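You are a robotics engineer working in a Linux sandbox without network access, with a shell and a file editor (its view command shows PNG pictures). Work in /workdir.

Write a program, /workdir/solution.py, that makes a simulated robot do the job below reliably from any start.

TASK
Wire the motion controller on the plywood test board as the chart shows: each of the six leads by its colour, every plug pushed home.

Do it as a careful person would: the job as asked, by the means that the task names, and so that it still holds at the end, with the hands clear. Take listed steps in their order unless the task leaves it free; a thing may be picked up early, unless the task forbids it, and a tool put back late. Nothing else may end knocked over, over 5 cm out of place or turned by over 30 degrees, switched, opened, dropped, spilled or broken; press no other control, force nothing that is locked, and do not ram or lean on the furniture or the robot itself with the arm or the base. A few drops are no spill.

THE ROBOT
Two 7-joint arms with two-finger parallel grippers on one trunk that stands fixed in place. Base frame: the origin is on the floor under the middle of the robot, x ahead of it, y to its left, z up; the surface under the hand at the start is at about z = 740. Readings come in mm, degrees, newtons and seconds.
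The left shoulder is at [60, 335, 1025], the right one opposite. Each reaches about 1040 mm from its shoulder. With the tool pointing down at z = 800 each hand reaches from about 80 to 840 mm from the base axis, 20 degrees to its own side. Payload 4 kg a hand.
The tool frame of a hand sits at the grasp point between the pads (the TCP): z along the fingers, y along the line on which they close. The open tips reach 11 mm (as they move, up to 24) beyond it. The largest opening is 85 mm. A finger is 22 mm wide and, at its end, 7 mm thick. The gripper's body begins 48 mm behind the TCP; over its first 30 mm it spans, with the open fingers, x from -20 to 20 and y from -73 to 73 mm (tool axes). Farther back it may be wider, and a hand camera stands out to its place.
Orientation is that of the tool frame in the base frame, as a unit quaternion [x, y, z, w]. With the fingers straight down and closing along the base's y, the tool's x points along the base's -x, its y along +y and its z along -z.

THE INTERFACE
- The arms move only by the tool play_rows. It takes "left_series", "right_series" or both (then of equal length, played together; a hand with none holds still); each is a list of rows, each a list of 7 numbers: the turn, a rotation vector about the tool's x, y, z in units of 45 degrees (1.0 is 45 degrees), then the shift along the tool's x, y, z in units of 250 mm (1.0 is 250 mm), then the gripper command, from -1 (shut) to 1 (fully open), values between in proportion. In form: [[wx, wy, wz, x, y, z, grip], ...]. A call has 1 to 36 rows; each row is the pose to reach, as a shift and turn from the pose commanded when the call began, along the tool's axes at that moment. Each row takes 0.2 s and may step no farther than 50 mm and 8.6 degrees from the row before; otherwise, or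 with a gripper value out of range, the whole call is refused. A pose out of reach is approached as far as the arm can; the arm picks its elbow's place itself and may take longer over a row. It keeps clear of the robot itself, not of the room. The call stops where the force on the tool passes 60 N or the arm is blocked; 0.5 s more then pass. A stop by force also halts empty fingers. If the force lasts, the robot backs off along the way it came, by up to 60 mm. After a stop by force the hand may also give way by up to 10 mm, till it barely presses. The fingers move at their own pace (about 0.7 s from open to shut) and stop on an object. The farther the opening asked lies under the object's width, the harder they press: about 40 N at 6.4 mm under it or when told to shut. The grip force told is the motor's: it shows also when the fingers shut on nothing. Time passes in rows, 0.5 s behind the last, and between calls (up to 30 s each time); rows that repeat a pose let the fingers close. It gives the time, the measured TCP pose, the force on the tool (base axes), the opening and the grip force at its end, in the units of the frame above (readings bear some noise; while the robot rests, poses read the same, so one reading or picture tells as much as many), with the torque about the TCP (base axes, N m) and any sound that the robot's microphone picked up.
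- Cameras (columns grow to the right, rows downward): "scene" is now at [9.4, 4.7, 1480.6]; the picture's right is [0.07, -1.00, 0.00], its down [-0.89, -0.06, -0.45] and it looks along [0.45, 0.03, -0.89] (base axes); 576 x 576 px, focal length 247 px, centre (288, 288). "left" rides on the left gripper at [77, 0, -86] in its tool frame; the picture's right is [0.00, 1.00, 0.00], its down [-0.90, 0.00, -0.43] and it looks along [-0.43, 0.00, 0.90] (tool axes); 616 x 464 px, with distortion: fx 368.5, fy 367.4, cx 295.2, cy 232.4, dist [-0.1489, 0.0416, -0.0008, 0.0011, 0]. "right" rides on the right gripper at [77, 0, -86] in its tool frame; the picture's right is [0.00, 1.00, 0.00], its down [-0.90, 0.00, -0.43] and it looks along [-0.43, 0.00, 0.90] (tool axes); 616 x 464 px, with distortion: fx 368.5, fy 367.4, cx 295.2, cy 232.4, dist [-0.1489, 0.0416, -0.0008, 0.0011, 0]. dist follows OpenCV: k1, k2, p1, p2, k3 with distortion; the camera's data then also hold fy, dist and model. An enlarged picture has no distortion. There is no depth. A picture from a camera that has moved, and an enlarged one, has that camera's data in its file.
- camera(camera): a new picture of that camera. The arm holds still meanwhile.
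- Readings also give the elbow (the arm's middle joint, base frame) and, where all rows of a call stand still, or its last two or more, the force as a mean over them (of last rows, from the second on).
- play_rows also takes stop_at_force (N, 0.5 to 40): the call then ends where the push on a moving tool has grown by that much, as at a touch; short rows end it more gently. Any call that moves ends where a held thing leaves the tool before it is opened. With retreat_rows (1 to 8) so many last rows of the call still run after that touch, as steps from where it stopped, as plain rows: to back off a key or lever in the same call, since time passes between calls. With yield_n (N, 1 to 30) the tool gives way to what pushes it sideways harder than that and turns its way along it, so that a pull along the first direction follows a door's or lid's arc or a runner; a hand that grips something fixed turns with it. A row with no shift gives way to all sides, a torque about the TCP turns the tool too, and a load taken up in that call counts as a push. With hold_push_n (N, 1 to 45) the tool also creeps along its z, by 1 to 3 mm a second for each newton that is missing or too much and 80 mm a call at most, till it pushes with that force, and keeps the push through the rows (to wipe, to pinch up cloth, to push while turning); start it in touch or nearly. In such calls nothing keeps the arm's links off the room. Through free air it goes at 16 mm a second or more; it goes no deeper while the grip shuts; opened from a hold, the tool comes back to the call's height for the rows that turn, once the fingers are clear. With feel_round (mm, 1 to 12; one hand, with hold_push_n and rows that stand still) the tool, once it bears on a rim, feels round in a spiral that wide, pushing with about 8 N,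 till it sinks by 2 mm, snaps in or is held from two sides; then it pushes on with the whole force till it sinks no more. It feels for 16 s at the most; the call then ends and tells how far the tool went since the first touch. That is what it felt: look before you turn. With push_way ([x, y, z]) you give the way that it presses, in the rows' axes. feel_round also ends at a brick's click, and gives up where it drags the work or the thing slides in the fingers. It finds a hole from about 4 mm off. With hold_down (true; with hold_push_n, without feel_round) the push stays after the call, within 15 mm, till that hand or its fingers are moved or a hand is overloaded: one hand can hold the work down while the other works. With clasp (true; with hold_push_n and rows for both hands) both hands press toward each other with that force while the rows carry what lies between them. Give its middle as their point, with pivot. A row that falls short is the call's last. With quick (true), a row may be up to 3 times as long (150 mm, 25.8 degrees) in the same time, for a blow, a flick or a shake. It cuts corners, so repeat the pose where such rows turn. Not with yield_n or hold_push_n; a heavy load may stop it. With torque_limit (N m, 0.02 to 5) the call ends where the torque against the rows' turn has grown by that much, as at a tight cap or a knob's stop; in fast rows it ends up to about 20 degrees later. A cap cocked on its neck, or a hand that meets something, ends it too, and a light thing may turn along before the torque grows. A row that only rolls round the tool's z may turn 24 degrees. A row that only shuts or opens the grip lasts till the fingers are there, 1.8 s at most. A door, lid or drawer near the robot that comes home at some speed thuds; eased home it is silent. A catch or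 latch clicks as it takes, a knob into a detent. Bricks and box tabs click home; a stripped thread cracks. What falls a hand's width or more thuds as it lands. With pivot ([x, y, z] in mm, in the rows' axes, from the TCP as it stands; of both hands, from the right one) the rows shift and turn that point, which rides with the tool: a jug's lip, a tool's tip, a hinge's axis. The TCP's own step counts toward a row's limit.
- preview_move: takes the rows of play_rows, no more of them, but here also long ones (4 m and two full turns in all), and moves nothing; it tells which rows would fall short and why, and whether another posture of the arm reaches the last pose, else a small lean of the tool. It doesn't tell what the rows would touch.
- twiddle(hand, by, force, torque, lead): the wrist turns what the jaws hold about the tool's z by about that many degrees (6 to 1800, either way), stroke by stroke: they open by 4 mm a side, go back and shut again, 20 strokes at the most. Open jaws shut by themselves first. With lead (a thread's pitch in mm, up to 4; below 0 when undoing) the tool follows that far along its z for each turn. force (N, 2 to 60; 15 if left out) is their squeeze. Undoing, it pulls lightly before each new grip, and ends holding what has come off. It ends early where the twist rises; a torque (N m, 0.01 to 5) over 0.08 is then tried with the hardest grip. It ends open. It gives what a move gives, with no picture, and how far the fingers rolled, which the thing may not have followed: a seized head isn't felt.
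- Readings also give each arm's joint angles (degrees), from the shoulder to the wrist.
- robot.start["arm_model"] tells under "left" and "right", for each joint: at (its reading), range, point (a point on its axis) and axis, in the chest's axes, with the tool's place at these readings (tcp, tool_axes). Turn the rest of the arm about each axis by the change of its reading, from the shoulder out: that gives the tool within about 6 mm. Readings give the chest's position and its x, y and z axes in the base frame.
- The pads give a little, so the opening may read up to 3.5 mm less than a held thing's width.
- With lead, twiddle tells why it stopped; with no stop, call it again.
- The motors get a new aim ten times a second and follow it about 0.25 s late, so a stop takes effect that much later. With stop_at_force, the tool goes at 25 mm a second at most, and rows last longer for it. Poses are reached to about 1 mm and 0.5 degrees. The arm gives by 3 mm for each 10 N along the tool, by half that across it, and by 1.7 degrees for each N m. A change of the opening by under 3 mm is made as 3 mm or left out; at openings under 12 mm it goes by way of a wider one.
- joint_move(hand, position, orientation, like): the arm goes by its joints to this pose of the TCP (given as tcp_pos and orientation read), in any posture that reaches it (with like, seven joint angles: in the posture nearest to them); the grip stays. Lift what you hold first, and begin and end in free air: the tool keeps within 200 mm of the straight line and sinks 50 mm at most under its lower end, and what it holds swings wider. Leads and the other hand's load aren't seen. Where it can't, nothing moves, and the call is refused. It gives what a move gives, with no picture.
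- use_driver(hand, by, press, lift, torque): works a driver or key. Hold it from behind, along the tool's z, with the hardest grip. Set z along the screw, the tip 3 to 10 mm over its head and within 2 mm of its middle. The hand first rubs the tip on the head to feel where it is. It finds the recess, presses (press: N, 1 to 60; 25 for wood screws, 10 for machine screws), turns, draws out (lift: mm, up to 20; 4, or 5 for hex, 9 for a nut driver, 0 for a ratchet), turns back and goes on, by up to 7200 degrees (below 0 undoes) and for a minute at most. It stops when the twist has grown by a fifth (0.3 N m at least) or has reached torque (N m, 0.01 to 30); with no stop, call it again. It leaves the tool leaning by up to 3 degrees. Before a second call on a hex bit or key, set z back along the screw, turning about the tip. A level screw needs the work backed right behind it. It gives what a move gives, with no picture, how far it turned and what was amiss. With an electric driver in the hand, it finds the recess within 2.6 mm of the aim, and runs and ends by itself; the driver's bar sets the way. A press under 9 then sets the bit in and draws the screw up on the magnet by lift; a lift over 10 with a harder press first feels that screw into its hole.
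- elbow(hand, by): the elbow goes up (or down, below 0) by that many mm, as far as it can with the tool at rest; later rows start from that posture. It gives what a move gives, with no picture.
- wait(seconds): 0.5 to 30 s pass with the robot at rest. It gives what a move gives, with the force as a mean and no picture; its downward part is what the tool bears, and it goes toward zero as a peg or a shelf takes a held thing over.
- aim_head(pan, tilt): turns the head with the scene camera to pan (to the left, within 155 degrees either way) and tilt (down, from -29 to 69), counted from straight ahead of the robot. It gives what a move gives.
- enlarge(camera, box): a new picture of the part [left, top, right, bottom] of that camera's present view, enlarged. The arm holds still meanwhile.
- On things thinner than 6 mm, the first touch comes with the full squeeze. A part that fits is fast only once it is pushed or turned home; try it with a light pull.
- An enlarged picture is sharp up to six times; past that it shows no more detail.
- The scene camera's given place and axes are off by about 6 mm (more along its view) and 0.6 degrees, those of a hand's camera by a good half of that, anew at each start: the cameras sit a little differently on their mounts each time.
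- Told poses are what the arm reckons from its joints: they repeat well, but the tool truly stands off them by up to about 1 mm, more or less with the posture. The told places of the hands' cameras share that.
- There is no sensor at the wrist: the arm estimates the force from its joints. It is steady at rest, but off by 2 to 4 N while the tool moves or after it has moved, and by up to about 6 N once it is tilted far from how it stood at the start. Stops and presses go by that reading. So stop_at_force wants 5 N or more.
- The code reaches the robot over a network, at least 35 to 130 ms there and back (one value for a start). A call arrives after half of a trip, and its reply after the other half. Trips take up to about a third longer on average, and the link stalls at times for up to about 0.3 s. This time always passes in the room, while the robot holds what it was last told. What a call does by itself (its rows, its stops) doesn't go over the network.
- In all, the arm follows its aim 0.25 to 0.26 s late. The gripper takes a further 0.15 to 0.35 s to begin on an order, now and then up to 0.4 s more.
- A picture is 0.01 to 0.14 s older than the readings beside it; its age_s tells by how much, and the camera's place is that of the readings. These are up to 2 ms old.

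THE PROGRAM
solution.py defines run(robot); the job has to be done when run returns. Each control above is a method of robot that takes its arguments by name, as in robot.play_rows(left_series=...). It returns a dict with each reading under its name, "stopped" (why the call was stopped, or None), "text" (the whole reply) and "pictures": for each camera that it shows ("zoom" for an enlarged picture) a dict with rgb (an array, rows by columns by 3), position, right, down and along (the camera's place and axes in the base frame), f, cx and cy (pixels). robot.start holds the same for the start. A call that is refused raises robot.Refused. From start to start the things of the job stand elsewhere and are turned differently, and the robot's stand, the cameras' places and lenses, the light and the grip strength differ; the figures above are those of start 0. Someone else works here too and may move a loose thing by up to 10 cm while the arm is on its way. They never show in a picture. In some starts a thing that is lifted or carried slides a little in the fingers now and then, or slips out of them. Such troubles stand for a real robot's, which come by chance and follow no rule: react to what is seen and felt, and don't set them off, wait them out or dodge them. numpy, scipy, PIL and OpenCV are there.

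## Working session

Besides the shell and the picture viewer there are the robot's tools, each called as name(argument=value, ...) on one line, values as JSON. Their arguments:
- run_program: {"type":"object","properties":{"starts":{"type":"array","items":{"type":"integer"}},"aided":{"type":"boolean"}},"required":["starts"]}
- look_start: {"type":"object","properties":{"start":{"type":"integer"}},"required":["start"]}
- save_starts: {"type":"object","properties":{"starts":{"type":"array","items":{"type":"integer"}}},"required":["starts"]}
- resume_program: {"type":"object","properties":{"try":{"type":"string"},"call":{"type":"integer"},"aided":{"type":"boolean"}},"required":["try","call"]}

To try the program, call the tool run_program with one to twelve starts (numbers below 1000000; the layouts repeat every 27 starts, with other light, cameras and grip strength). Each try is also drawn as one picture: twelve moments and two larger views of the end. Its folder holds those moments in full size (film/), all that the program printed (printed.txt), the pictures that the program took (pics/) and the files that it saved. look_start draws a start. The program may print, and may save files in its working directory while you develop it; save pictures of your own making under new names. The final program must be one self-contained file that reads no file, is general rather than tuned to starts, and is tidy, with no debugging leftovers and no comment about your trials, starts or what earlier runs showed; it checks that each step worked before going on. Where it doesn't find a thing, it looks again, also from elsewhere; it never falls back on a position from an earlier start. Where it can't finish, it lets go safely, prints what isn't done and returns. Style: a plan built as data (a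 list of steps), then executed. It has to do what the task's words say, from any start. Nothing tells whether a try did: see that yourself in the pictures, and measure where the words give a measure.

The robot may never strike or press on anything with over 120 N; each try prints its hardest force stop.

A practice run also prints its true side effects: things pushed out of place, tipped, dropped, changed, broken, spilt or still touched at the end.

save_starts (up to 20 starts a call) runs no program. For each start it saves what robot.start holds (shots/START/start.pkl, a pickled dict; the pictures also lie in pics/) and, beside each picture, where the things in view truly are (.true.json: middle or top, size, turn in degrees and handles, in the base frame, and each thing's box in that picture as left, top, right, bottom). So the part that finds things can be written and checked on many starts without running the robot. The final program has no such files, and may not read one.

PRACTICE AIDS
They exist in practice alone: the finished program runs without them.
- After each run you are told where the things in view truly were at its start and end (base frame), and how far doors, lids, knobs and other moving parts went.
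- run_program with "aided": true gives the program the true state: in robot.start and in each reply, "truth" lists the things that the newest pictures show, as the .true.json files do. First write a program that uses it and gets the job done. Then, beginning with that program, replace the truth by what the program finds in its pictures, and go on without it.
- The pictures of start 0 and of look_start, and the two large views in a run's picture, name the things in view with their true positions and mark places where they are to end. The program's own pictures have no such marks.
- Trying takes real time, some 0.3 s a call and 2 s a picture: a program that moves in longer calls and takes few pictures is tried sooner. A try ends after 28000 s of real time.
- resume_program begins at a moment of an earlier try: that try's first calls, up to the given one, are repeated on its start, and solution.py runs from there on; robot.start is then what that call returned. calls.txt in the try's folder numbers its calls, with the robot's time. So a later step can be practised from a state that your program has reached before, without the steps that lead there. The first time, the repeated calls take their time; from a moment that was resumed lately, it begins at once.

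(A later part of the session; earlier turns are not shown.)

```bash
cd /workdir && ls -la . src dev | head -100 && wc -l src/* && cat dev/build.sh && cat dev/lg.sh
```

```text
.:
total 124
drwxr-xr-x 12 agent agent  4096 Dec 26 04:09 .
drwxr-xr-x 22 root  root   4096 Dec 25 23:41 ..
drwxr-xr-x  2 agent agent  4096 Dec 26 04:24 dev
drwxr-xr-x  2 agent agent  4096 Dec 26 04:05 out
drwxr-xr-x  2 agent agent  4096 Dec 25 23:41 pics
drwxr-xr-x 44 agent agent  4096 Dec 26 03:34 runs
drwxr-xr-x 29 agent agent  4096 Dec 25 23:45 shots
-rw-r--r--  1 agent agent 74034 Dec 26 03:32 solution.py
drwxr-xr-x  2 agent agent  4096 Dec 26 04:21 src
drwxr-xr-x  2 agent agent  4096 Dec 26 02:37 src_v1
drwxr-xr-x  2 agent agent  4096 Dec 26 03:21 src_v2
drwxr-xr-x  2 agent agent  4096 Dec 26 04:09 src_v3
drwxr-xr-x  3 agent agent  4096 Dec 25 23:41 start0

dev:
total 244
drwxr-xr-x  2 agent agent 4096 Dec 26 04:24 .
drwxr-xr-x 12 agent agent 4096 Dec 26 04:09 ..
-rw-r--r--  1 agent agent 3270 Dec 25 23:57 ba.py
-rwxr-xr-x  1 agent agent  147 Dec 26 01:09 build.sh
-rw-r--r--  1 agent agent  915 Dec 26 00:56 common.py
-rw-r--r--  1 agent agent 6944 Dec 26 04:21 debug.py
-rw-r--r--  1 agent agent 1955 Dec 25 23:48 e1.py
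-rw-r--r--  1 agent agent 1854 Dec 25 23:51 e2.py
-rw-r--r--  1 agent agent 1707 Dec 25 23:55 e3.py
-rw-r--r--  1 agent agent 1303 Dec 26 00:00 e4.py
-rw-r--r--  1 agent agent  848 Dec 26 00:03 e5.py
-rw-r--r--  1 agent agent 1237 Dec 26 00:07 e6.py
-rw-r--r--  1 agent agent 1762 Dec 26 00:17 e7.py
-rw-r--r--  1 agent agent 3373 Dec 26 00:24 e8.py
-rw-r--r--  1 agent agent 4264 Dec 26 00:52 e9.py
-rw-r--r--  1 agent agent  435 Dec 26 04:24 ed.py
-rw-r--r--  1 agent agent  379 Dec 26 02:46 exp1.py
-rw-r--r--  1 agent agent 5460 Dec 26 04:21 fake.py
-rw-r--r--  1 agent agent  823 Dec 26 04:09 g1.py
-rw-r--r--  1 agent agent  356 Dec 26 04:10 g2.py
-rw-r--r--  1 agent agent  738 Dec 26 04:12 h1.py
-rw-r--r--  1 agent agent 1131 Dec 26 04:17 h2.py
-rw-r--r--  1 agent agent 1700 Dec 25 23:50 kin.py
-rw-r--r--  1 agent agent   39 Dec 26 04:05 lay.py
-rwxr-xr-x  1 agent agent  542 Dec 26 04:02 lg.sh
-rw-r--r--  1 agent agent 3461 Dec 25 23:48 lib0.py
-rw-r--r--  1 agent agent  593 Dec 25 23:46 mont.py
-rw-r--r--  1 agent agent  647 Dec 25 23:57 pk.py
-rw-r--r--  1 agent agent  959 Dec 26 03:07 r1.py
-rw-r--r--  1 agent agent  589 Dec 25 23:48 sheet.py
-rw-r--r--  1 agent agent 3141 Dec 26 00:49 sim1.py
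-rw-r--r--  1 agent agent  759 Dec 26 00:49 sim2.py
-rw-r--r--  1 agent agent 1477 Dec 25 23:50 t1.py
-rw-r--r--  1 agent agent 1471 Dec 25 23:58 t2.py
-rw-r--r--  1 agent agent 1101 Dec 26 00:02 t3.py
-rw-r--r--  1 agent agent 2584 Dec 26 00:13 t4.py
-rw-r--r--  1 agent agent 1660 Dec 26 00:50 t5.py
-rw-r--r--  1 agent agent 3804 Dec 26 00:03 util.py
-rw-r--r--  1 agent agent  957 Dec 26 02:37 v1.py
-rw-r--r--  1 agent agent  893 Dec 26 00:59 v2.py
-rw-r--r--  1 agent agent 1341 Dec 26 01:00 v3.py
-rw-r--r--  1 agent agent 1112 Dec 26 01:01 v4.py
-rw-r--r--  1 agent agent 1611 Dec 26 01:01 v5.py
-rw-r--r--  1 agent agent  451 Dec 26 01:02 v6.py
-rw-r--r--  1 agent agent  810 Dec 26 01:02 v7.py
-rw-r--r--  1 agent agent  882 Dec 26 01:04 v8.py
-rw-r--r--  1 agent agent  545 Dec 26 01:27 w1.py
-rw-r--r--  1 agent agent  756 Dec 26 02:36 x1.py
-rw-r--r--  1 agent agent  665 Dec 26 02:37 x2.py
-rw-r--r--  1 agent agent 1598 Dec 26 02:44 x3.py
-rw-r--r--  1 agent agent 2887 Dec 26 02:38 x4.py
-rw-r--r--  1 agent agent  700 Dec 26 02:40 x5.py
-rw-r--r--  1 agent agent  374 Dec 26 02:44 x6.py
-rw-r--r--  1 agent agent  294 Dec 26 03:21 y1.py
-rw-r--r--  1 agent agent  618 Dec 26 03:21 y2.py
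-rw-r--r--  1 agent agent  738 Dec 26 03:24 y3.py
-rw-r--r--  1 agent agent  567 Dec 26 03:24 y4.py
-rw-r--r--  1 agent agent  908 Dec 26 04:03 z1.py

src:
total 88
drwxr-xr-x  2 agent agent  4096 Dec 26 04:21 .
drwxr-xr-x 12 agent agent  4096 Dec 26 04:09 ..
-rw-r--r--  1 agent agent  1908 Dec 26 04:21 a_base.py
-rw-r--r--  1 agent agent 14385 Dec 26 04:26 b_motion.py
-rw-r--r--  1 agent agent  8846 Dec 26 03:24 c_picture.py
-rw-r--r--  1 agent agent 14357 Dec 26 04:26 d_things.py
-rw-r--r--  1 agent agent 31797 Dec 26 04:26 e_job.py
   64 src/a_base.py
  286 src/b_motion.py
  160 src/c_picture.py
  261 src/d_things.py
  628 src/e_job.py
 1399 total
#!/bin/bash
cd /workdir; cat src/[a-f]_*.py "$@" > solution.py; python3 -c "import ast;ast.parse(open('solution.py').read())" && wc -l solution.py
#!/bin/bash
# usage: lg.sh run_dir [width]
grep -v "^  File\|^    [a-z~]\|^  *[~^]" $1/log.txt | grep -v "^ *[0-9.]* > \(withdraw\|calibrate\|find_\|best_\|aim\|survey\|take_for\|plug_in\|gather\|carry\|inspect\|hand_over\)\|spot_plugs\|fit_socket\|spot_board\|fit_board\|SNAP [hp]\|< pick_up\|< hand_over\|< plug_in\|< take_for\|moved px\|nose_is_broad.*True\|push 2}" | sed "s/true centre off (plug axes)//; s/'stopped in row 3.*//; s/! play_rows {'hold_push_n': /push /; s/tool went since the first touch//; s/  */ /g" | cut -c1-${2:-200}
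```

```bash
cd /workdir && cat src/a_base.py src/b_motion.py
```

```text
"""Wire the motion controller on the test board as its chart shows.

A lead is lifted by one plug so that the other hangs straight down.  Each hand
then takes one hanging plug in a grasp fit for pushing, and both plugs are
steered into their sockets by the hand cameras and pushed until they snap home.
Lengths are in mm, angles in degrees, forces in newtons.
"""
import math
from collections import namedtuple
from contextlib import suppress
from dataclasses import dataclass

import cv2
import numpy as np
from scipy.spatial.transform import Rotation

AHEAD, LEFT, UP = np.eye(3)


class Setback(Exception):
    """A step did not have the effect that it should have."""


# ---------------------------------------------------------------- geometry

def unit(v):
    return np.asarray(v, float) / np.linalg.norm(v)


def level(v):
    """The horizontal direction of a vector."""
    return unit([v[0], v[1], 0.0])


def turn(vector):
    """The rotation matrix of a rotation vector in degrees."""
    return Rotation.from_rotvec(vector, degrees=True).as_matrix()


def turn_vector(matrix):
    return Rotation.from_matrix(matrix).as_rotvec(degrees=True)


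def leaning(side, angle=0.0):
    """Tool axes with the camera on the given side and the wrist leant toward it."""
    side, a = level(side), math.radians(angle)
    x = side * math.cos(a) - UP * math.sin(a)
    z = -side * math.sin(a) - UP * math.cos(a)
    return np.column_stack([x, np.cross(z, x), z])


def tilt_and_yaw(axes):
    """Split tool axes into a yaw about the vertical and the tilt that follows it."""
    hinge = np.cross(-UP, axes[:, 2])
    size = np.linalg.norm(hinge)
    tilt = hinge / max(size, 1e-9) * math.degrees(math.atan2(size, -axes[2, 2]))
    x = turn(-tilt) @ axes[:, 0]
    return tilt, math.degrees(math.atan2(x[1], x[0]))


def from_tilt_and_yaw(tilt, yaw):
    return turn(tilt) @ turn(UP * yaw) @ leaning(AHEAD)


# ---------------------------------------------------------------- the arms

WRIST_BACK = 310.0          # from the TCP back to the wrist joint
WRIST_REACH = 255.0, 715.0  # usable distances from the shoulder to the wrist
OPEN, SHUT = 85.0, 0.0
ROWS_PER_CALL = 36
DEGREES_PER_ROW = 8.0
OVERSTRAIN = 1e4
ROWS_PER_SWING = 6          # the period of a hanging lead

# The grasp for pushing: the tool leans against the plug, so that the cord leaves past the gripper's back.
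LEAN = 35.0
GRASPED_FRONT = np.array([6.45, 0.0, 32.0])          # the plug's front in the tool's axes


def crowding(poses, other):
    """By how much a hand, on its way through poses, comes too near the other's wrist and the forearm above it."""
    spine = np.array([[0, 0, 0], [77, 0, -86], [0, 0, -150], [0, 0, -WRIST_BACK]])
    points = np.vstack([place + spine @ axes.T for place, axes in poses])
    forearm = other.place - WRIST_BACK * other.axes[:, 2] + np.outer(np.arange(0, 301, 50), UP)
    return max(0.0, 140 - np.linalg.norm(points[:, None] - forearm, axis=2).min())


class Chain:
    """The joint model of one arm."""

    def __init__(self, start, hand):
        model = start['arm_model'][hand]
        chest = np.array(start['chest axes'], float).T
        origin = np.array(start['chest position'], float)
        self.at = np.array(model['at'], float)
        self.low, self.high = np.array(model['range'], float).T
        self.points = np.array(model['point']) @ chest.T + origin
        self.axes = np.array([unit(a) for a in model['axis']]) @ chest.T
        self.tcp = chest @ model['tcp'] + origin
        self.tool = Rotation.from_matrix(chest @ np.array(model['tool_axes']).T).as_matrix()
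        self.shoulder = self.points[1]

    def forward(self, angles):
        """The TCP, the tool axes, and the joints' points and axes."""
        spin, shift, points, axes = np.eye(3), np.zeros(3), [], []
        for own, point, axis in zip(turn(self.axes * (angles - self.at)[:, None]), self.points, self.axes):
            points.append(spin @ point + shift)
            axes.append(spin @ axis)
            shift = shift + spin @ (point - own @ point)
            spin = spin @ own
        return spin @ self.tcp + shift, spin @ self.tool, np.array(points), np.array(axes)

    def inverse(self, place, axes, angles):
        """The posture nearest to the given one that has this pose, or None."""
        for _ in range(40):
            tcp, tool, points, hinges = self.forward(angles)
            error = np.r_[(place - tcp) / 200, np.radians(turn_vector(axes @ tool.T))]
            if np.linalg.norm(error) < 2e-3:
                return angles
            jacobian = np.vstack([np.cross(hinges, tcp - points).T / 200, hinges.T])
            step = np.degrees(jacobian.T @ np.linalg.solve(jacobian @ jacobian.T + 2e-3 * np.eye(6), error))
            angles = angles + step * min(1.0, 20 / np.abs(step).max())
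        return None

    def reaches(self, place, axes):
        """Whether the tool can have a pose, with neither the elbow nor the wrist at the end of its range."""
        direction = axes[:, 2]
        to_wrist = place - WRIST_BACK * direction - self.shoulder
        span, (upper, fore) = np.linalg.norm(to_wrist), np.linalg.norm(np.diff(self.points[1::2], axis=0), axis=1)
        if not WRIST_REACH[0] < span < WRIST_REACH[1]:
            return False
        bend = math.acos(to_wrist @ direction / span) - math.acos((span ** 2 + fore ** 2 - upper ** 2) / (2 * span * fore))
        return math.degrees(bend) < self.high[5] - 4

    def room(self, angles):
        """How far each joint is from the end of its range."""
        return np.minimum(angles - self.low, self.high - angles)

    def elbow_up(self, place, axes):
        """The posture for this pose with the elbow on top and no joint flipped, or None."""
        to_wrist = place - WRIST_BACK * axes[:, 2] - self.shoulder
        bearing = math.degrees(math.atan2(to_wrist[1], to_wrist[0])) * np.sign(self.axes[0, 2])
        found = [self.inverse(place, axes, np.array([bearing, 30, 0, 85, 0, 65, roll], float))
                 for roll in (-120, 0, 120)]
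        found = [q for q in found if q is not None and q[5] > 0 and self.room(q).min() > 0]
        return max(found, key=lambda q: self.forward(q)[2][3, 2]) if found else None

    def strain(self, poses, angles):
        """How awkward it is to follow the poses from this posture; past OVERSTRAIN, the joints may not do it."""
        side, cost = np.sign(self.shoulder[1]), 0.0
        for place, axes in poses:
            following = self.inverse(place, axes, angles)
            if following is None:
                return OVERSTRAIN * len(poses)
            points, room = self.forward(following)[2], self.room(following)
            elbow_out = side * points[3, 1] - max(side * self.shoulder[1], side * points[5, 1])
            cost += (1 + (np.abs(following - angles).max() / 10) ** 2 + np.maximum(0, 12 - room).sum()
                     + max(0.0, elbow_out - 40) + 10 * (following[5] < 5) + OVERSTRAIN * (room.min() < 0))
            angles = following
        return cost


class Arm:
    """One arm, with the pose that it was last told to have."""

    def __init__(self, cell, hand):
        self.cell, self.hand = cell, hand
        self.chain = Chain(cell.robot.start, hand)
        self.outward = LEFT * np.sign(self.chain.shoulder[1])
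        self.side = LEFT if hand == 'left' else -AHEAD          # to which it leans when it pushes a plug
        self.opening = min(self.width, OPEN)
        self.camera_shift = np.zeros(3)
        self.held = None
        self.take_measured_pose()

    def reading(self, name):
        return np.array(self.cell.readings[f'{self.hand}_{name}'], float)

    @property
    def width(self):
        return float(self.reading('grip_width'))

    @property
    def measured(self):
        return self.reading('tcp_pos'), Rotation.from_quat(self.reading('orientation')).as_matrix()

    @property
    def front(self):
        """The front of a plug that it holds for pushing."""
        place, axes = self.measured
        return place + axes @ GRASPED_FRONT

    def is_at(self, place, axes, distance, angle):
        """Whether the tool is within so many mm and degrees of a pose."""
        own = Pose(*self.measured)
        return np.linalg.norm(own.place - place) <= distance and np.linalg.norm(turn_vector(own.axes @ axes.T)) <= angle

    def take_measured_pose(self):
        self.place, self.axes = self.measured

    def within_reach(self, place, axes):
        """The axes, leant toward the shoulder as far as it takes to reach the place."""
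        hinge = np.cross(level(place - self.chain.shoulder), UP)
        for angle in range(0, 80, 2):
            leant = turn(hinge * angle) @ axes
            if self.chain.reaches(place, leant):
                return leant
        raise Setback(f'the {self.hand} hand cannot reach {np.round(place)}')

    def routes(self, place, axes, step, rows):
        """Straight ways to a pose: yawing either way round, leant throughout or upright in between.

        With a lead in hand, the speed rises and falls over one period of its swing, which leaves it still.
        """
        ramp = ROWS_PER_SWING if self.held else 1
        (tilt0, yaw0), (tilt1, yaw1) = tilt_and_yaw(self.axes), tilt_and_yaw(axes)
        short = (yaw1 - yaw0 + 180) % 360 - 180
        for yaw in (short, short - math.copysign(360, short)):
            first, last = np.r_[tilt0, yaw0], np.r_[tilt1, yaw0 + yaw]
            for corners in ([first, last], [first, first * [0, 0, 0, 1], last * [0, 0, 0, 1], last]):
                corners = np.array(corners)
                legs = np.diff(corners, axis=0)
                tilts, yaws = np.linalg.norm(legs[:, :3], axis=1), np.abs(legs[:, 3])
                marks = np.r_[0, np.cumsum(np.sqrt(tilts ** 2 + tilts * yaws + yaws ** 2) + 1e-6)]
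                count = math.ceil(max(1, rows - ramp + 1, marks[-1] / DEGREES_PER_ROW,
                                      np.linalg.norm(place - self.place) / step))
                shares = np.cumsum(np.convolve(np.ones(count), np.ones(ramp))) / (count * ramp)
                angles = np.column_stack([np.interp(shares * marks[-1], marks, c) for c in corners.T])
                yield [(self.place + (place - self.place) * s, from_tilt_and_yaw(a[:3], a[3]))
                       for s, a in zip(shares, angles)]

    def route(self, place, axes, step, rows=1):
        """The easiest straight way to a pose, and its strain; with little yaw, the plain one if it will do at all."""
        angles, best, least = self.reading('joint angles'), None, math.inf
        little_yaw = math.cos(math.radians(tilt_and_yaw(axes)[1] - tilt_and_yaw(self.axes)[1])) > 0.5
        for poses in self.routes(place, axes, step, rows):
            cost = self.chain.strain(poses, angles)
            if cost < least:
                best, least = poses, cost
            if least < (OVERSTRAIN if little_yaw else 3 * len(poses)):
                break
        return best, least

    def rows(self, poses):
        return [[*(turn_vector(self.axes.T @ axes) / 45).tolist(), *(self.axes.T @ (place - self.place) / 250).tolist(),
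                 2 * self.opening / OPEN - 1] for place, axes in poses]

    def move(self, place=None, axes=None, step=40.0, **options):
        place = self.place if place is None else place
        return self.cell.move({self: (place, self.axes if axes is None else axes)}, step, **options)

    def go(self, place, axes, step):
        """Go through free air to a pose: straight if the joints allow it."""
        if self.route(place, axes, step)[1] < OVERSTRAIN:
            self.move(place, axes, step)
        else:
            self.swing_to(place, axes)

    def grip(self, opening):
        self.opening = opening
        return self.cell.play({self: [(self.place, self.axes)] * 2})

    def swing_to(self, place, axes):
        """Go to a pose by the joints, ending with the elbow on top."""
        posture = self.chain.elbow_up(place, axes)
        if posture is None:
            raise Setback(f'the {self.hand} arm has no posture for {np.round(place)}')
        self.cell.call('joint_move', hand=self.hand, position=place.tolist(),
                       orientation=Rotation.from_matrix(axes).as_quat().tolist(), like=posture.tolist())
        self.take_measured_pose()

    def look(self, at=None, field=None):
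        """A picture from this hand, or an enlarged one that shows `field` mm around a point."""
        return self.cell.look(self.hand, at, field, self.measured[1] @ self.camera_shift)


class Cell:
    """The robot: its two arms, its cameras and its latest readings."""

    def __init__(self, robot):
        self.robot, self.readings = robot, robot.start
        self.left, self.right = self.arms = Arm(self, 'left'), Arm(self, 'right')
        self.table_colour = {}

    def other(self, arm):
        return self.right if arm is self.left else self.left

    def call(self, tool, **arguments):
        try:
            self.readings = getattr(self.robot, tool)(**arguments)
        except self.robot.Refused as refusal:
            raise Setback(f'{tool} was refused: {refusal}') from None
        return self.readings

    def play(self, series, **options):
        """Play equally long lists of poses, one for each arm that moves, till they end or are stopped."""
        length = len(next(iter(series.values())))
        size = math.ceil(length / math.ceil(length / ROWS_PER_CALL))
        for first in range(0, length, size):
            part = {arm: poses[first:first + size] for arm, poses in series.items()}
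            reply = self.call('play_rows', **{f'{arm.hand}_series': arm.rows(p) for arm, p in part.items()}, **options)
            for arm, poses in part.items():
                arm.place, arm.axes = poses[-1]
                if reply['stopped'] or not arm.is_at(*poses[-1], 3, 2):
                    arm.take_measured_pose()
            if reply['stopped']:
                break
        return reply

    def move(self, goals, step=40.0, **options):
        """Move one arm or both in straight lines; only a stop that was asked for is in order."""
        for _ in range(2):
            series = {arm: arm.route(*goal, step)[0] for arm, goal in goals.items()}
            while min(map(len, series.values())) < (rows := max(map(len, series.values()))):
                series = {arm: poses if len(poses) == rows else arm.route(*goals[arm], step, rows)[0]
                          for arm, poses in series.items()}
            reply = self.play(series, **options)
            if 'stop_at_force' in options:
                return reply
            if reply['stopped']:
                raise Setback(reply['stopped'])
            short = [arm for arm, goal in goals.items() if not arm.is_at(*goal, 3, 2)]
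            if not short:
                return reply
        if not all(arm.is_at(*goals[arm], 8, 5) for arm in short):
            raise Setback(f'the {short[0].hand} hand fell short of {np.round(goals[short[0]][0])}')
        return reply

    def look(self, camera, at=None, field=None, shift=np.zeros(3)):
        if at is None:
            return Picture(self.robot.camera(camera=camera)['pictures'][camera], shift, self.table_colour.get(camera))
        view = self.view(camera, shift)
        size = np.array(view.size, float)
        half = size / 2 * np.clip(field * view.scale(at) / size[1], 1 / 6, 1)
        middle = np.clip(view.project(at), half, size - half)
        reply = self.robot.enlarge(camera=camera, box=np.r_[middle - half, middle + half].tolist())
        return Picture(reply['pictures']['zoom'], shift, self.table_colour.get(camera))

    def view(self, camera, shift):
        """Where a camera now is, reckoned from its first picture without taking another."""
        if camera == 'scene':
            return self.overview
        start, (place, axes) = self.robot.start, getattr(self, camera).measured
        moved = axes @ Rotation.from_quat(start[camera + '_orientation']).as_matrix().T
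        data = dict(start['pictures'][camera])
        data['position'] = place + moved @ (np.array(data['position']) - start[camera + '_tcp_pos'])
        data.update({name: moved @ data[name] for name in ('right', 'down', 'along')})
        return Picture(data, shift)
```

```bash
cd /workdir && cat src/c_picture.py src/d_things.py
```

```text
# ---------------------------------------------------------------- pictures

# Tints are log(R/G) and log(B/G) less those of the table, which cancels shadows and colour casts.
TINTS = {'table': (0.0, 0.0), 'neutral': (0.21, -0.21), 'plywood': (0.33, -0.5), 'teal': (-0.18, -0.24),
         'red': (1.3, -0.35), 'green': (-0.42, -0.66), 'blue': (-0.28, 0.4), 'yellow': (0.41, -1.2)}


class Picture:
    """A camera's picture together with the camera's place."""

    def __init__(self, data, shift=np.zeros(3), table_colour=None):
        self.rgb = cv2.GaussianBlur(np.asarray(data['rgb'], np.float32), (0, 0), 0.8)
        self.size = self.rgb.shape[1::-1]
        self.place = np.array(data['position'], float) + shift
        self.axes = np.column_stack([data['right'], data['down'], data['along']]).astype(float)
        self.focal = np.array([data['f'], data.get('fy', data['f'])], float)
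        self.centre = np.array([data['cx'], data['cy']], float)
        self.lens = np.array(data.get('dist', np.zeros(5)), float)
        self.table_colour = table_colour

    def scale(self, points):
        """Pixels per mm at the depth of the points."""
        return self.focal[0] / np.maximum((points - self.place) @ self.axes[:, 2], 1.0)

    def project(self, points):
        seen = (points - self.place) @ self.axes
        flat = seen[..., :2] / np.maximum(seen[..., 2:], 1.0)
        r2 = np.minimum((flat ** 2).sum(-1, keepdims=True), 2.0)
        return flat * (1 + self.lens[0] * r2 + self.lens[1] * r2 ** 2) * self.focal + self.centre

    def shows(self, points, margin=3):
        pixels = self.project(points)
        return np.all((pixels > margin) & (pixels < np.array(self.size) - 1 - margin), axis=-1)

    def sample(self, image, points):
        """The values that an image of this view has at a two-dimensional array of points."""
        pixels = self.project(points).astype(np.float32)
        return cv2.remap(image, pixels, None, cv2.INTER_LINEAR, borderMode=cv2.BORDER_REPLICATE)

    def colour_at(self, points):
        """The typical log colour at the points, taken from the bluer half of them."""
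        colours = np.log(self.sample(self.rgb, points)[self.shows(points)] + 3)
        blueness = colours[:, 2] - colours[:, 0]
        return np.median(colours[blueness >= np.percentile(blueness, 30)], axis=0)

    def differs_from(self, other):
        """Whether something has moved between two pictures of the same view."""
        change = cv2.GaussianBlur(self.rgb - other.rgb * (self.rgb.mean() / other.rgb.mean()), (0, 0), 1.5)
        return np.count_nonzero(np.abs(change).max(2) > 12) > 150

    def darkness(self):
        return -np.log(self.rgb.mean(2) + 5) / 0.6

    def likeness(self, colour):
        """For each pixel, from 0 to 1, how surely it has the named colour."""
        logs = np.log(cv2.GaussianBlur(self.rgb, (0, 0), 0.8) + 3) - self.table_colour
        tint, bright = logs[..., [0, 2]] - logs[..., [1]], logs.mean(2)

        def likelier(own, other):
            step = np.subtract(own, other)
            return ((tint - other) @ step / (step @ step) - 0.3) / 0.4

        name = 'neutral' if colour in ('white', 'black') else colour
        tests = {other: likelier(TINTS[name], TINTS[other]) for other in TINTS if other != name}
        if name != colour:                    # told apart by the brightness of the table round about
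            table = self.likeness('table') * np.clip((bright + 0.9) / 0.3, 0, 1)
            bright = bright - cv2.blur(bright * table, (61, 61)) / (cv2.blur(table, (61, 61)) + 0.01)
            tests['opposite'] = 1 + (bright if colour == 'white' else -bright) / 0.3
        if colour == 'white':                 # both mirror the table with their flanks
            tests['table'] += 0.2
        elif colour == 'black':
            tests['table'] = np.maximum(tests['table'], (-bright - 0.4) / 0.3)
            tests.update({other: likelier(np.divide(TINTS[name], 2), TINTS[other]) for other in ('teal', 'blue')})
        return np.clip(np.min(list(tests.values()), axis=0), 0, 1).astype(np.float32)


# A shape is known by its outline in a view: points on it, their outward directions and their tangents.
Outline = namedtuple('Outline', 'points outward along')
Pose = namedtuple('Pose', 'place axes')


def joined(outlines):
    return Outline(*map(np.vstack, zip(*outlines)))


def rigid(own):
    """The outline, for any view and pose, of a shape whose edges are fixed in it."""
    return lambda picture, pose: Outline(pose.place + own.points @ pose.axes.T, own.outward @ pose.axes.T,
                                         own.along @ pose.axes.T)


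def straight_edge(start, end, outward, spacing=1.5):
    count = max(1, round(np.linalg.norm(end - start) / spacing))
    points = start + (end - start) * ((np.arange(count) + 0.5) / count)[:, None]
    return Outline(points, np.tile(unit(outward), (count, 1)), np.tile(unit(end - start), (count, 1)))


def grid(*spans):
    """All combinations of offsets, each given as (reach, step)."""
    steps = [np.arange(-round(reach / step), round(reach / step) + 1) * step for reach, step in spans]
    return np.stack(np.meshgrid(*steps, indexing='ij'), -1).reshape(-1, len(spans))


def contrast(picture, like, outline, shifts, inside=1.5, outside=1.5):
    """For each shift of an outline, how much more `like` there is just inside it than just outside."""
    scores = []
    for some in np.array_split(shifts, 1 + len(shifts) // 4000):
        points = outline.points + some[:, None]
        step = (picture.sample(like, points - inside * outline.outward)
                - picture.sample(like, points + outside * outline.outward))
        scores.append(np.clip(step, -1, 1).mean(1))
    return np.concatenate(scores)


def find_edges(picture, like, outline, reach):
    """Where the picture's edge lies outward of each outline point, and how clear that edge is."""
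    pixel = 1 / np.median(picture.scale(outline.points))
    step = pixel / 2
    gate = round(max(0.3, 1.5 * pixel) / step)
    offsets = np.arange(-round(reach / step) - gate - 2, round(reach / step) + gate + 3) * step
    points = outline.points[:, None] + offsets[:, None] * outline.outward[:, None]
    colours, likes = picture.sample(picture.rgb, points), picture.sample(like, points)
    slope = np.linalg.norm(np.gradient(colours, axis=1), axis=2)[:, gate:-gate]
    clear = np.clip(likes[:, :-2 * gate] - likes[:, 2 * gate:], 0, 1)
    rows, best = np.arange(len(slope)), 1 + (np.sqrt(slope) * clear)[:, 1:-1].argmax(1)
    for _ in range(2):
        best = np.clip(best - 1 + np.argmax([slope[rows, best + k] for k in (-1, 0, 1)], axis=0), 1, slope.shape[1] - 2)
    before, top, after = (slope[rows, best + k] for k in (-1, 0, 1))
    between = np.clip((after - before) / np.maximum(2 * (2 * top - before - after), 1e-6), -0.5, 0.5)
    return offsets[gate + best] + between * step, clear[rows, best] * picture.shows(outline.points), pixel


def fit_outline(views, outline_of, pose, leeway, reaches=(2.5, 1.5, 0.8, 0.5)):
    """Move a pose till the shape's outline lies on the edges of the views.

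    `leeway` is how far the pose may be off along and about its own axes.
    Returns the pose and the share of the outline that has found an edge.
    """
    first, stiffness = pose, np.diag(1 / np.r_[leeway[:3], np.radians(leeway[3:])] ** 2)
    for reach in reaches:
        rows, gaps, clear, noise = [], [], [], []
        for picture, like in views:
            outline = outline_of(picture, pose)
            offset, clarity, pixel = find_edges(picture, like, outline, reach)
            normal = np.cross(outline.points - picture.place, outline.along)
            normal /= np.linalg.norm(normal, axis=1, keepdims=True)
            rows.append(np.hstack([normal @ first.axes, np.cross(outline.points - pose.place, normal) @ first.axes]))
            gaps.append(offset * (normal * outline.outward).sum(1))
            clear.append(np.clip((clarity - 0.15) / 0.35, 0, 1))
            noise.append(np.full(len(offset), max(0.1, 0.7 * pixel)))
        rows, gaps, clear, noise = np.vstack(rows), *map(np.concatenate, (gaps, clear, noise))
        moved = np.r_[(pose.place - first.place) @ first.axes, np.radians(turn_vector(first.axes.T @ pose.axes))]
        change = np.zeros(6)
        for tolerance in (reach, reach / 2, reach / 4, reach / 6, reach / 8):
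            weight = clear / (1 + ((gaps - rows @ change) / np.maximum(noise, tolerance)) ** 2) ** 2 / (2 * noise) ** 2
            change = np.linalg.solve((rows.T * weight) @ rows + stiffness, (rows.T * weight) @ gaps - stiffness @ moved)
        pose = Pose(pose.place + first.axes @ change[:3], turn(first.axes @ np.degrees(change[3:])) @ pose.axes)
    return pose, float(np.mean((clear > 0.3) & (np.abs(gaps - rows @ change) < 2.5 * noise)))


# ---------------------------------------------------------------- the things and how they are found

# A plug's pose lies in the front face of its body: x across its width, y across its height, z along its nose.
# Its body is a box with rounded bevels: on the long edges, and how far in and how far back at the ends.
PlugKind = namedtuple('PlugKind', 'width height length bevels rounding nose hole')
BLOCK = PlugKind(width=14.0, height=15.0, length=26.5, bevels=(0.75, 1.7, 0.8), rounding=0.6, nose=13.0, hole=(9.1, 13.1))
JACK = PlugKind(width=12.0, height=13.0, length=25.3, bevels=(2.0, 1.0, 2.15), rounding=1.3, nose=14.0, hole=(4.5,))
BARREL = JACK._replace(nose=10.0, hole=(6.6,))
BODY_LENGTH, SLEEVE_LENGTH = 26.0, 9.0

# The board's pose lies in the middle of the controller's row of sockets.
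SOCKETS = {'X': (0, 105, 0), 'Y': (0, 63, 0), 'Z': (0, 21, 0),
           'LIMIT': (0, -21, 0), 'PROBE': (0, -63, 0), 'POWER': (0, -105, 0),
           'Z MOTOR': (110, 146, 30), 'X MOTOR': (110, 88, 30), 'Y MOTOR': (110, 30, 30),
           'SUPPLY': (104, -32, 6), 'SENSOR': (108, -92, -2), 'PLATE': (104, -148, -8)}
BOARD_HEIGHT = 42.0         # of the controller's top over the table
BOARD_MIDDLE, BOARD_HALF_SIZE = np.array([60, 0]), np.array([105, 178])

# The chart, in the order in which the left hand always leans over sockets that are still empty.
Lead = namedtuple('Lead', 'colour kind controller device')
CHART = [Lead('white', JACK, 'PROBE', 'PLATE'),
         Lead('yellow', JACK, 'LIMIT', 'SENSOR'),
         Lead('black', BARREL, 'POWER', 'SUPPLY'),
         Lead('green', BLOCK, 'Y', 'Y MOTOR'),
         Lead('red', BLOCK, 'X', 'X MOTOR'),
         Lead('blue', BLOCK, 'Z', 'Z MOTOR')]

FINGER_TIP, FINGER_HALF_WIDTH = 23.6, 11.0


def plug_outline(kind):
    """The outline of a plug's body and of the sleeve behind it."""
    (edge, inset, back), signs = kind.bevels, grid(*[(1, 1)] * 3)
    signs, half = signs[np.all(signs != 0, axis=1)], np.array([kind.width, kind.height, kind.length]) / 2 - kind.rounding
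    cuts = [edge, 0, back], [0, edge, back], [edge + 0.6 * inset, inset, 0], [inset, edge + 0.6 * inset, 0]
    core = np.vstack([signs * (half - cut) for cut in cuts]) - [0, 0, BODY_LENGTH / 2]

    def outline(picture, pose):
        corners = pose.place + core @ pose.axes.T
        middle, nose = corners.mean(0), pose.axes[:, 2]
        ring = cv2.convexHull(picture.project(corners).astype(np.float32), returnPoints=False)[:, 0]
        edges = []
        for start, end in zip(corners[ring], corners[np.roll(ring, -1)]):
            outward = unit(np.cross(start - picture.place, end - start))
            outward *= np.sign(outward @ (start - middle))
            edges.append(straight_edge(start + kind.rounding * outward, end + kind.rounding * outward, outward))
        body = joined(edges)
        side = unit(np.cross(middle - picture.place, nose))
        backward = np.cross(unit(middle - picture.place), side)
        bare = (np.abs((body.points - middle) @ side) > 4.8) | (body.outward @ backward < 0.3)
        end = pose.place - nose * (BODY_LENGTH + SLEEVE_LENGTH)
        sleeve = [straight_edge(end + s * 2.75, end + s * 3.3 + nose * 4.5, s) for s in (side, -side)]
        return joined([Outline(*(part[bare] for part in body)), *sleeve])
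    return outline


def socket_outline(sockets):
    """The outline of the holes of sockets, each given as its place in the pose's axes and its size."""
    parts = []
    for place, hole in sockets:
        if len(hole) == 2:
            for out, along in ((AHEAD, LEFT), (-AHEAD, LEFT), (LEFT, AHEAD), (-LEFT, AHEAD)):
                middle, half = place + out * np.r_[hole, 0] / 2, along * (np.r_[hole, 0] / 2 - 0.6)
                parts.append(straight_edge(middle - half, middle + half, out))
        else:
            out = turn(np.arange(0, 360, 15)[:, None] * UP) @ AHEAD
            parts.append(Outline(place + out * hole[0] / 2, out, np.cross(UP, out)))
    return rigid(joined(parts))


def finger_outline(opening):
    """The outline of the fingertips as their own hand's camera sees them."""
    x, tip, parts = FINGER_HALF_WIDTH, FINGER_TIP, []
    for s in (-1, 1):
        inner = s * opening / 2
        for start, end, out in (((x - 0.6, inner + s, tip - 2.2), (x - 0.6, inner + 7 * s, tip - 2.2), (0.87, 0, 0.5)),
                                ((x - 5, inner, tip), (5 - x, inner, tip), (0, -s, 0)),
                                ((-x, inner, tip - 5), (-x, inner, tip - 25), (0, -s, 0))):
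            parts.append(straight_edge(np.array(start), np.array(end), out, 0.5 if out[0] else 1.0))
    return rigid(joined(parts))


def fit_fingers(picture, tool, opening):
    """The pose at which a hand's camera sees its own fingertips, and how well they fit."""
    like, outline = picture.darkness() + 0.8 * picture.likeness('neutral'), finger_outline(opening)
    shifts = grid((10, 1), (9, 0.75), (16, 1.5)) @ tool.axes.T
    best = shifts[contrast(picture, like, outline(picture, tool), shifts, 0.8, 0.8).argmax()]
    return fit_outline([(picture, like)], outline, Pose(tool.place + best, tool.axes), [20] * 3 + [0.01] * 3,
                       (1.2, 1.0, 0.8, 0.5))


def spot_board(picture, table_z):
    """The board's rough pose from the teal controller with plywood around it, and how sure that is."""
    x, y = np.meshgrid(np.arange(300, 900, 2.0), np.arange(-400, 500, 2.0), indexing='ij')
    points = np.dstack([x, y, np.full_like(x, table_z + BOARD_HEIGHT)])
    teal, wood = np.zeros((2, 81, 181), np.float32)
    teal[25:56, 30:151] = 1
    wood[57:66, 15:166] = wood[20:56, 12:26] = wood[20:56, 155:169] = 1
    score = sum(cv2.filter2D(picture.sample(picture.likeness(colour), points), -1, mask / mask.sum())
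                for colour, mask in (('teal', teal), ('plywood', wood))) / 2
    return Pose(points.reshape(-1, 3)[score.argmax()], np.eye(3)), float(score.max())


def fit_board(pictures, board):
    """The board's pose from the holes of all its sockets, and how well they fit."""
    outline = socket_outline([(np.array(SOCKETS[name], float), lead.kind.hole)
                              for lead in CHART for name in (lead.controller, lead.device)])
    views = [(picture, picture.darkness()) for picture in pictures]
    for span, yaws in (((30, 2.0), (0,)), ((4, 1.0), np.arange(-3, 3.1, 0.75))):
        shifts, trials = grid(span, span, (6, 3)), []
        for yaw in yaws:
            axes = turn(UP * yaw) @ board.axes
            few = Outline(*(part[::3] for part in outline(None, Pose(board.place, axes))))
            score = sum(contrast(picture, like, few, shifts, 2.0, span[1]) for picture, like in views)
            trials.append((score.max(), Pose(board.place + shifts[score.argmax()], axes)))
        board = max(trials, key=lambda trial: trial[0])[1]
    return fit_outline(views, outline, board, [10, 10, 10, 0.01, 0.01, 3], (2.0, 1.5, 1.0, 1.0))


def fit_socket(pictures, socket, hole):
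    """A socket's pose from close pictures, near where it is expected, and how well it fits."""
    outline, trials = socket_outline([(np.zeros(3), hole)]), []
    shifts = grid((9, 0.4), (9, 0.4), (4 * (len(pictures) > 1), 1))
    for sign in (1, -1):                      # a hole is dark unless it mirrors a lamp
        views = [(picture, sign * picture.darkness()) for picture in pictures]
        score = sum(contrast(picture, cv2.GaussianBlur(like, (0, 0), 0.2 * picture.scale(socket.place)),
                             outline(picture, socket), shifts, 0.8, 0.35) for picture, like in views)
        trials.append((score.max() * (1 if sign > 0 else 0.6), views, shifts[score.argmax()]))
    _, views, shift = max(trials, key=lambda trial: trial[0])
    leeway = [5, 5, 3 if len(pictures) > 1 else 0.01, 0.01, 0.01, 0.5]
    return fit_outline(views, outline, Pose(socket.place + shift, socket.axes), leeway, (0.8, 0.5, 0.4))


def is_empty(picture, socket, lead):
    """Whether a picture shows a socket's open hole."""
    seen, support = fit_socket([picture], socket, lead.kind.hole)
    return support > 0.8 and np.linalg.norm(seen.place - socket.place) < 4


def lying(centre, yaw):
    """The pose of a plug that lies with its body's centre at a place."""
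    nose = turn(UP * yaw) @ AHEAD
    return Pose(centre + nose * BODY_LENGTH / 2, np.column_stack([np.cross(UP, nose), UP, nose]))


def upright(front, side):
    """The pose of a plug with its nose down and its x toward a side."""
    return Pose(front, leaning(side))


def hang_of(plug, square):
    """A hanging plug's tilt, and its roll (within 45 degrees) against one that hangs square."""
    tilt, yaw = tilt_and_yaw(plug.axes)
    return tilt, (yaw - tilt_and_yaw(square.axes)[1] + 45) % 90 - 45


def hanging(front, square, tilt, roll):
    """The pose of a plug that hangs with this tilt and roll against one that hangs square."""
    return Pose(front, turn(tilt) @ turn(UP * roll) @ square.axes)


def limited(tilt, square, sideways, pitch):
    """A tilt, kept within ranges about the x and y of a plug that hangs square."""
    return square.axes @ np.clip(tilt @ square.axes, *zip(sideways, pitch, (0, 0)))


def followed(plug, square):
    """A hanging plug's pose with no more tilt and roll than a hand can follow."""
    tilt, roll = hang_of(plug, square)
    return hanging(plug.place, square, limited(tilt, square, (-15, 28), (-29, 2)), np.clip(roll, -25, 25))


def misfit(tilt, square):
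    """By how much a hanging plug is tilted farther than the hand follows and the grasp makes up for."""
    return round(np.linalg.norm(tilt - limited(tilt, square, (-23, 36), (-33, 10))), 1)


def centre_of(plug):
    return plug.place - plug.axes[:, 2] * BODY_LENGTH / 2


def spot_plugs(picture, lead, table_z, allowed):
    """The plugs of a lead that lie on the table where `allowed` holds, with their scores, best first."""
    like, table = picture.likeness(lead.colour), picture.likeness('table')
    x, y = np.meshgrid(np.arange(150, 1100, 1.5), np.arange(-750, 850, 1.5), indexing='ij')
    points = np.dstack([x, y, np.full_like(x, table_z + lead.kind.height / 2)])
    flat = picture.sample(like, points) * picture.shows(points) * allowed(points)
    near = cv2.dilate(flat, np.ones((7, 7)))
    blob = cv2.GaussianBlur(flat, (0, 0), 3) - cv2.blur(flat, (31, 31))
    blob *= cv2.blur(picture.sample(table, points), (31, 31)) > 0.3
    outline, shifts, found = plug_outline(lead.kind), grid((7.5, 1.5), (7.5, 1.5), (0, 1)), []
    for _ in range(8):
        row, column = np.unravel_index(blob.argmax(), blob.shape)
        if blob[row, column] < 0.25:
            break
        cv2.circle(blob, (int(column), int(row)), 8, 0, -1)
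        trials = []
        for yaw in range(0, 360, 12):
            pose = lying(points[row, column], yaw)
            score = contrast(picture, like, outline(picture, pose), shifts, 2.0, 2.0)
            place = pose.place + shifts[score.argmax()]
            probes = (place + np.outer([-42, -48, -54, 22, 28, 34], pose.axes[:, 2]) - points[0, 0])[:, :2] / 1.5
            cord = near[tuple(np.clip(np.round(probes), 0, np.array(near.shape) - 1).astype(int).T)]
            trials.append((score.max() + 0.15 * (cord[:3].mean() - cord[3:].mean() - 1), Pose(place, pose.axes)))
        score, pose = max(trials, key=lambda trial: trial[0])
        inside = centre_of(pose) + grid((3, 1.5), (0, 1), (9, 1.5)) @ pose.axes.T
        found.append((score * min(1.0, picture.sample(like, inside[None]).mean() / 0.8), pose))
    kept = []
    for score, pose in sorted(found, key=lambda trial: -trial[0]):
        if score > 0.6 and all(np.linalg.norm(centre_of(pose) - centre_of(other)) > 11 for _, other in kept):
            kept.append((score, pose))
    return kept[:2]


def turned(plug, vector):
    """A plug's pose turned about its body's centre."""
    axes = turn(vector) @ plug.axes
    return Pose(centre_of(plug) + axes[:, 2] * BODY_LENGTH / 2, axes)


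def search_plug(views, outline, plug, turns, shifts, gap):
    """Of all the turns and shifts of a plug, the one that the views bear out best."""
    trials = [turned(plug, vector) for vector in turns]
    scores = np.array([sum(contrast(picture, like, outline(picture, trial), shifts, gap, gap) for picture, like in views)
                       for trial in trials])
    trial, shift = np.unravel_index(scores.argmax(), scores.shape)
    return Pose(trials[trial].place + shifts[shift], trials[trial].axes)


def spot_hanging(views, kind, expected, reach):
    """The pose of a plug that hangs within reach of an expected one, from two views, and how well it fits."""
    outline, fits = plug_outline(kind), []
    for first in views:
        along = unit(centre_of(expected) - first[0].place)
        across = unit(np.cross(along, UP))
        shifts = grid((reach, 2), (reach, 2), (0, 1)) @ [across, np.cross(along, across), along]
        plug = search_plug([first], outline, expected, grid((60, 12)) * along, shifts, 2.0)
        along = unit(centre_of(plug) - first[0].place)
        shifts = grid((3, 1.5), (3, 1.5), (reach + 20, 2)) @ [across, np.cross(along, across), along]
        plug = search_plug(views, outline, plug, grid((60, 15)) * across, shifts, 1.5)
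        fits.append(fit_plug(views, kind, plug))
    return max(fits, key=lambda fit: fit[1])


def fit_plug(views, kind, plug):
    """A plug's pose near an expected one, at any roll, and how well it fits."""
    outline, fits = plug_outline(kind), []
    for roll in range(-90, 90, 15):
        trial = search_plug(views, outline, plug, [plug.axes[:, 2] * roll], grid(*[(4, 1)] * 3), 1.0)
        fits.append(fit_outline(views, outline, trial, [9, 9, 9, 15, 15, 15], (3, 3, 2, 1.2, 0.8, 0.5)))
    return max(fits, key=lambda fit: fit[1])


def nose_is_broad(picture, plug):
    """Whether a block plug's nose shows its broad side (12 mm) along the plug's y, and not its narrow one (8 mm)."""
    across = np.arange(-8, 8.01, 0.25)
    points = (plug.place + across[:, None] * plug.axes[:, 1] + np.arange(3, 7.1, 0.5)[:, None, None] * plug.axes[:, 2]
              + 4 * plug.axes[:, 0])
    slope = np.linalg.norm(np.gradient(np.log(picture.sample(picture.rgb, points) + 5).mean(0), axis=0), axis=1)
    broad, narrow = (sum(slope[np.abs(across - s * half) < 0.8].max() for s in (-1, 1)) for half in (6, 4))
    return broad > narrow
```

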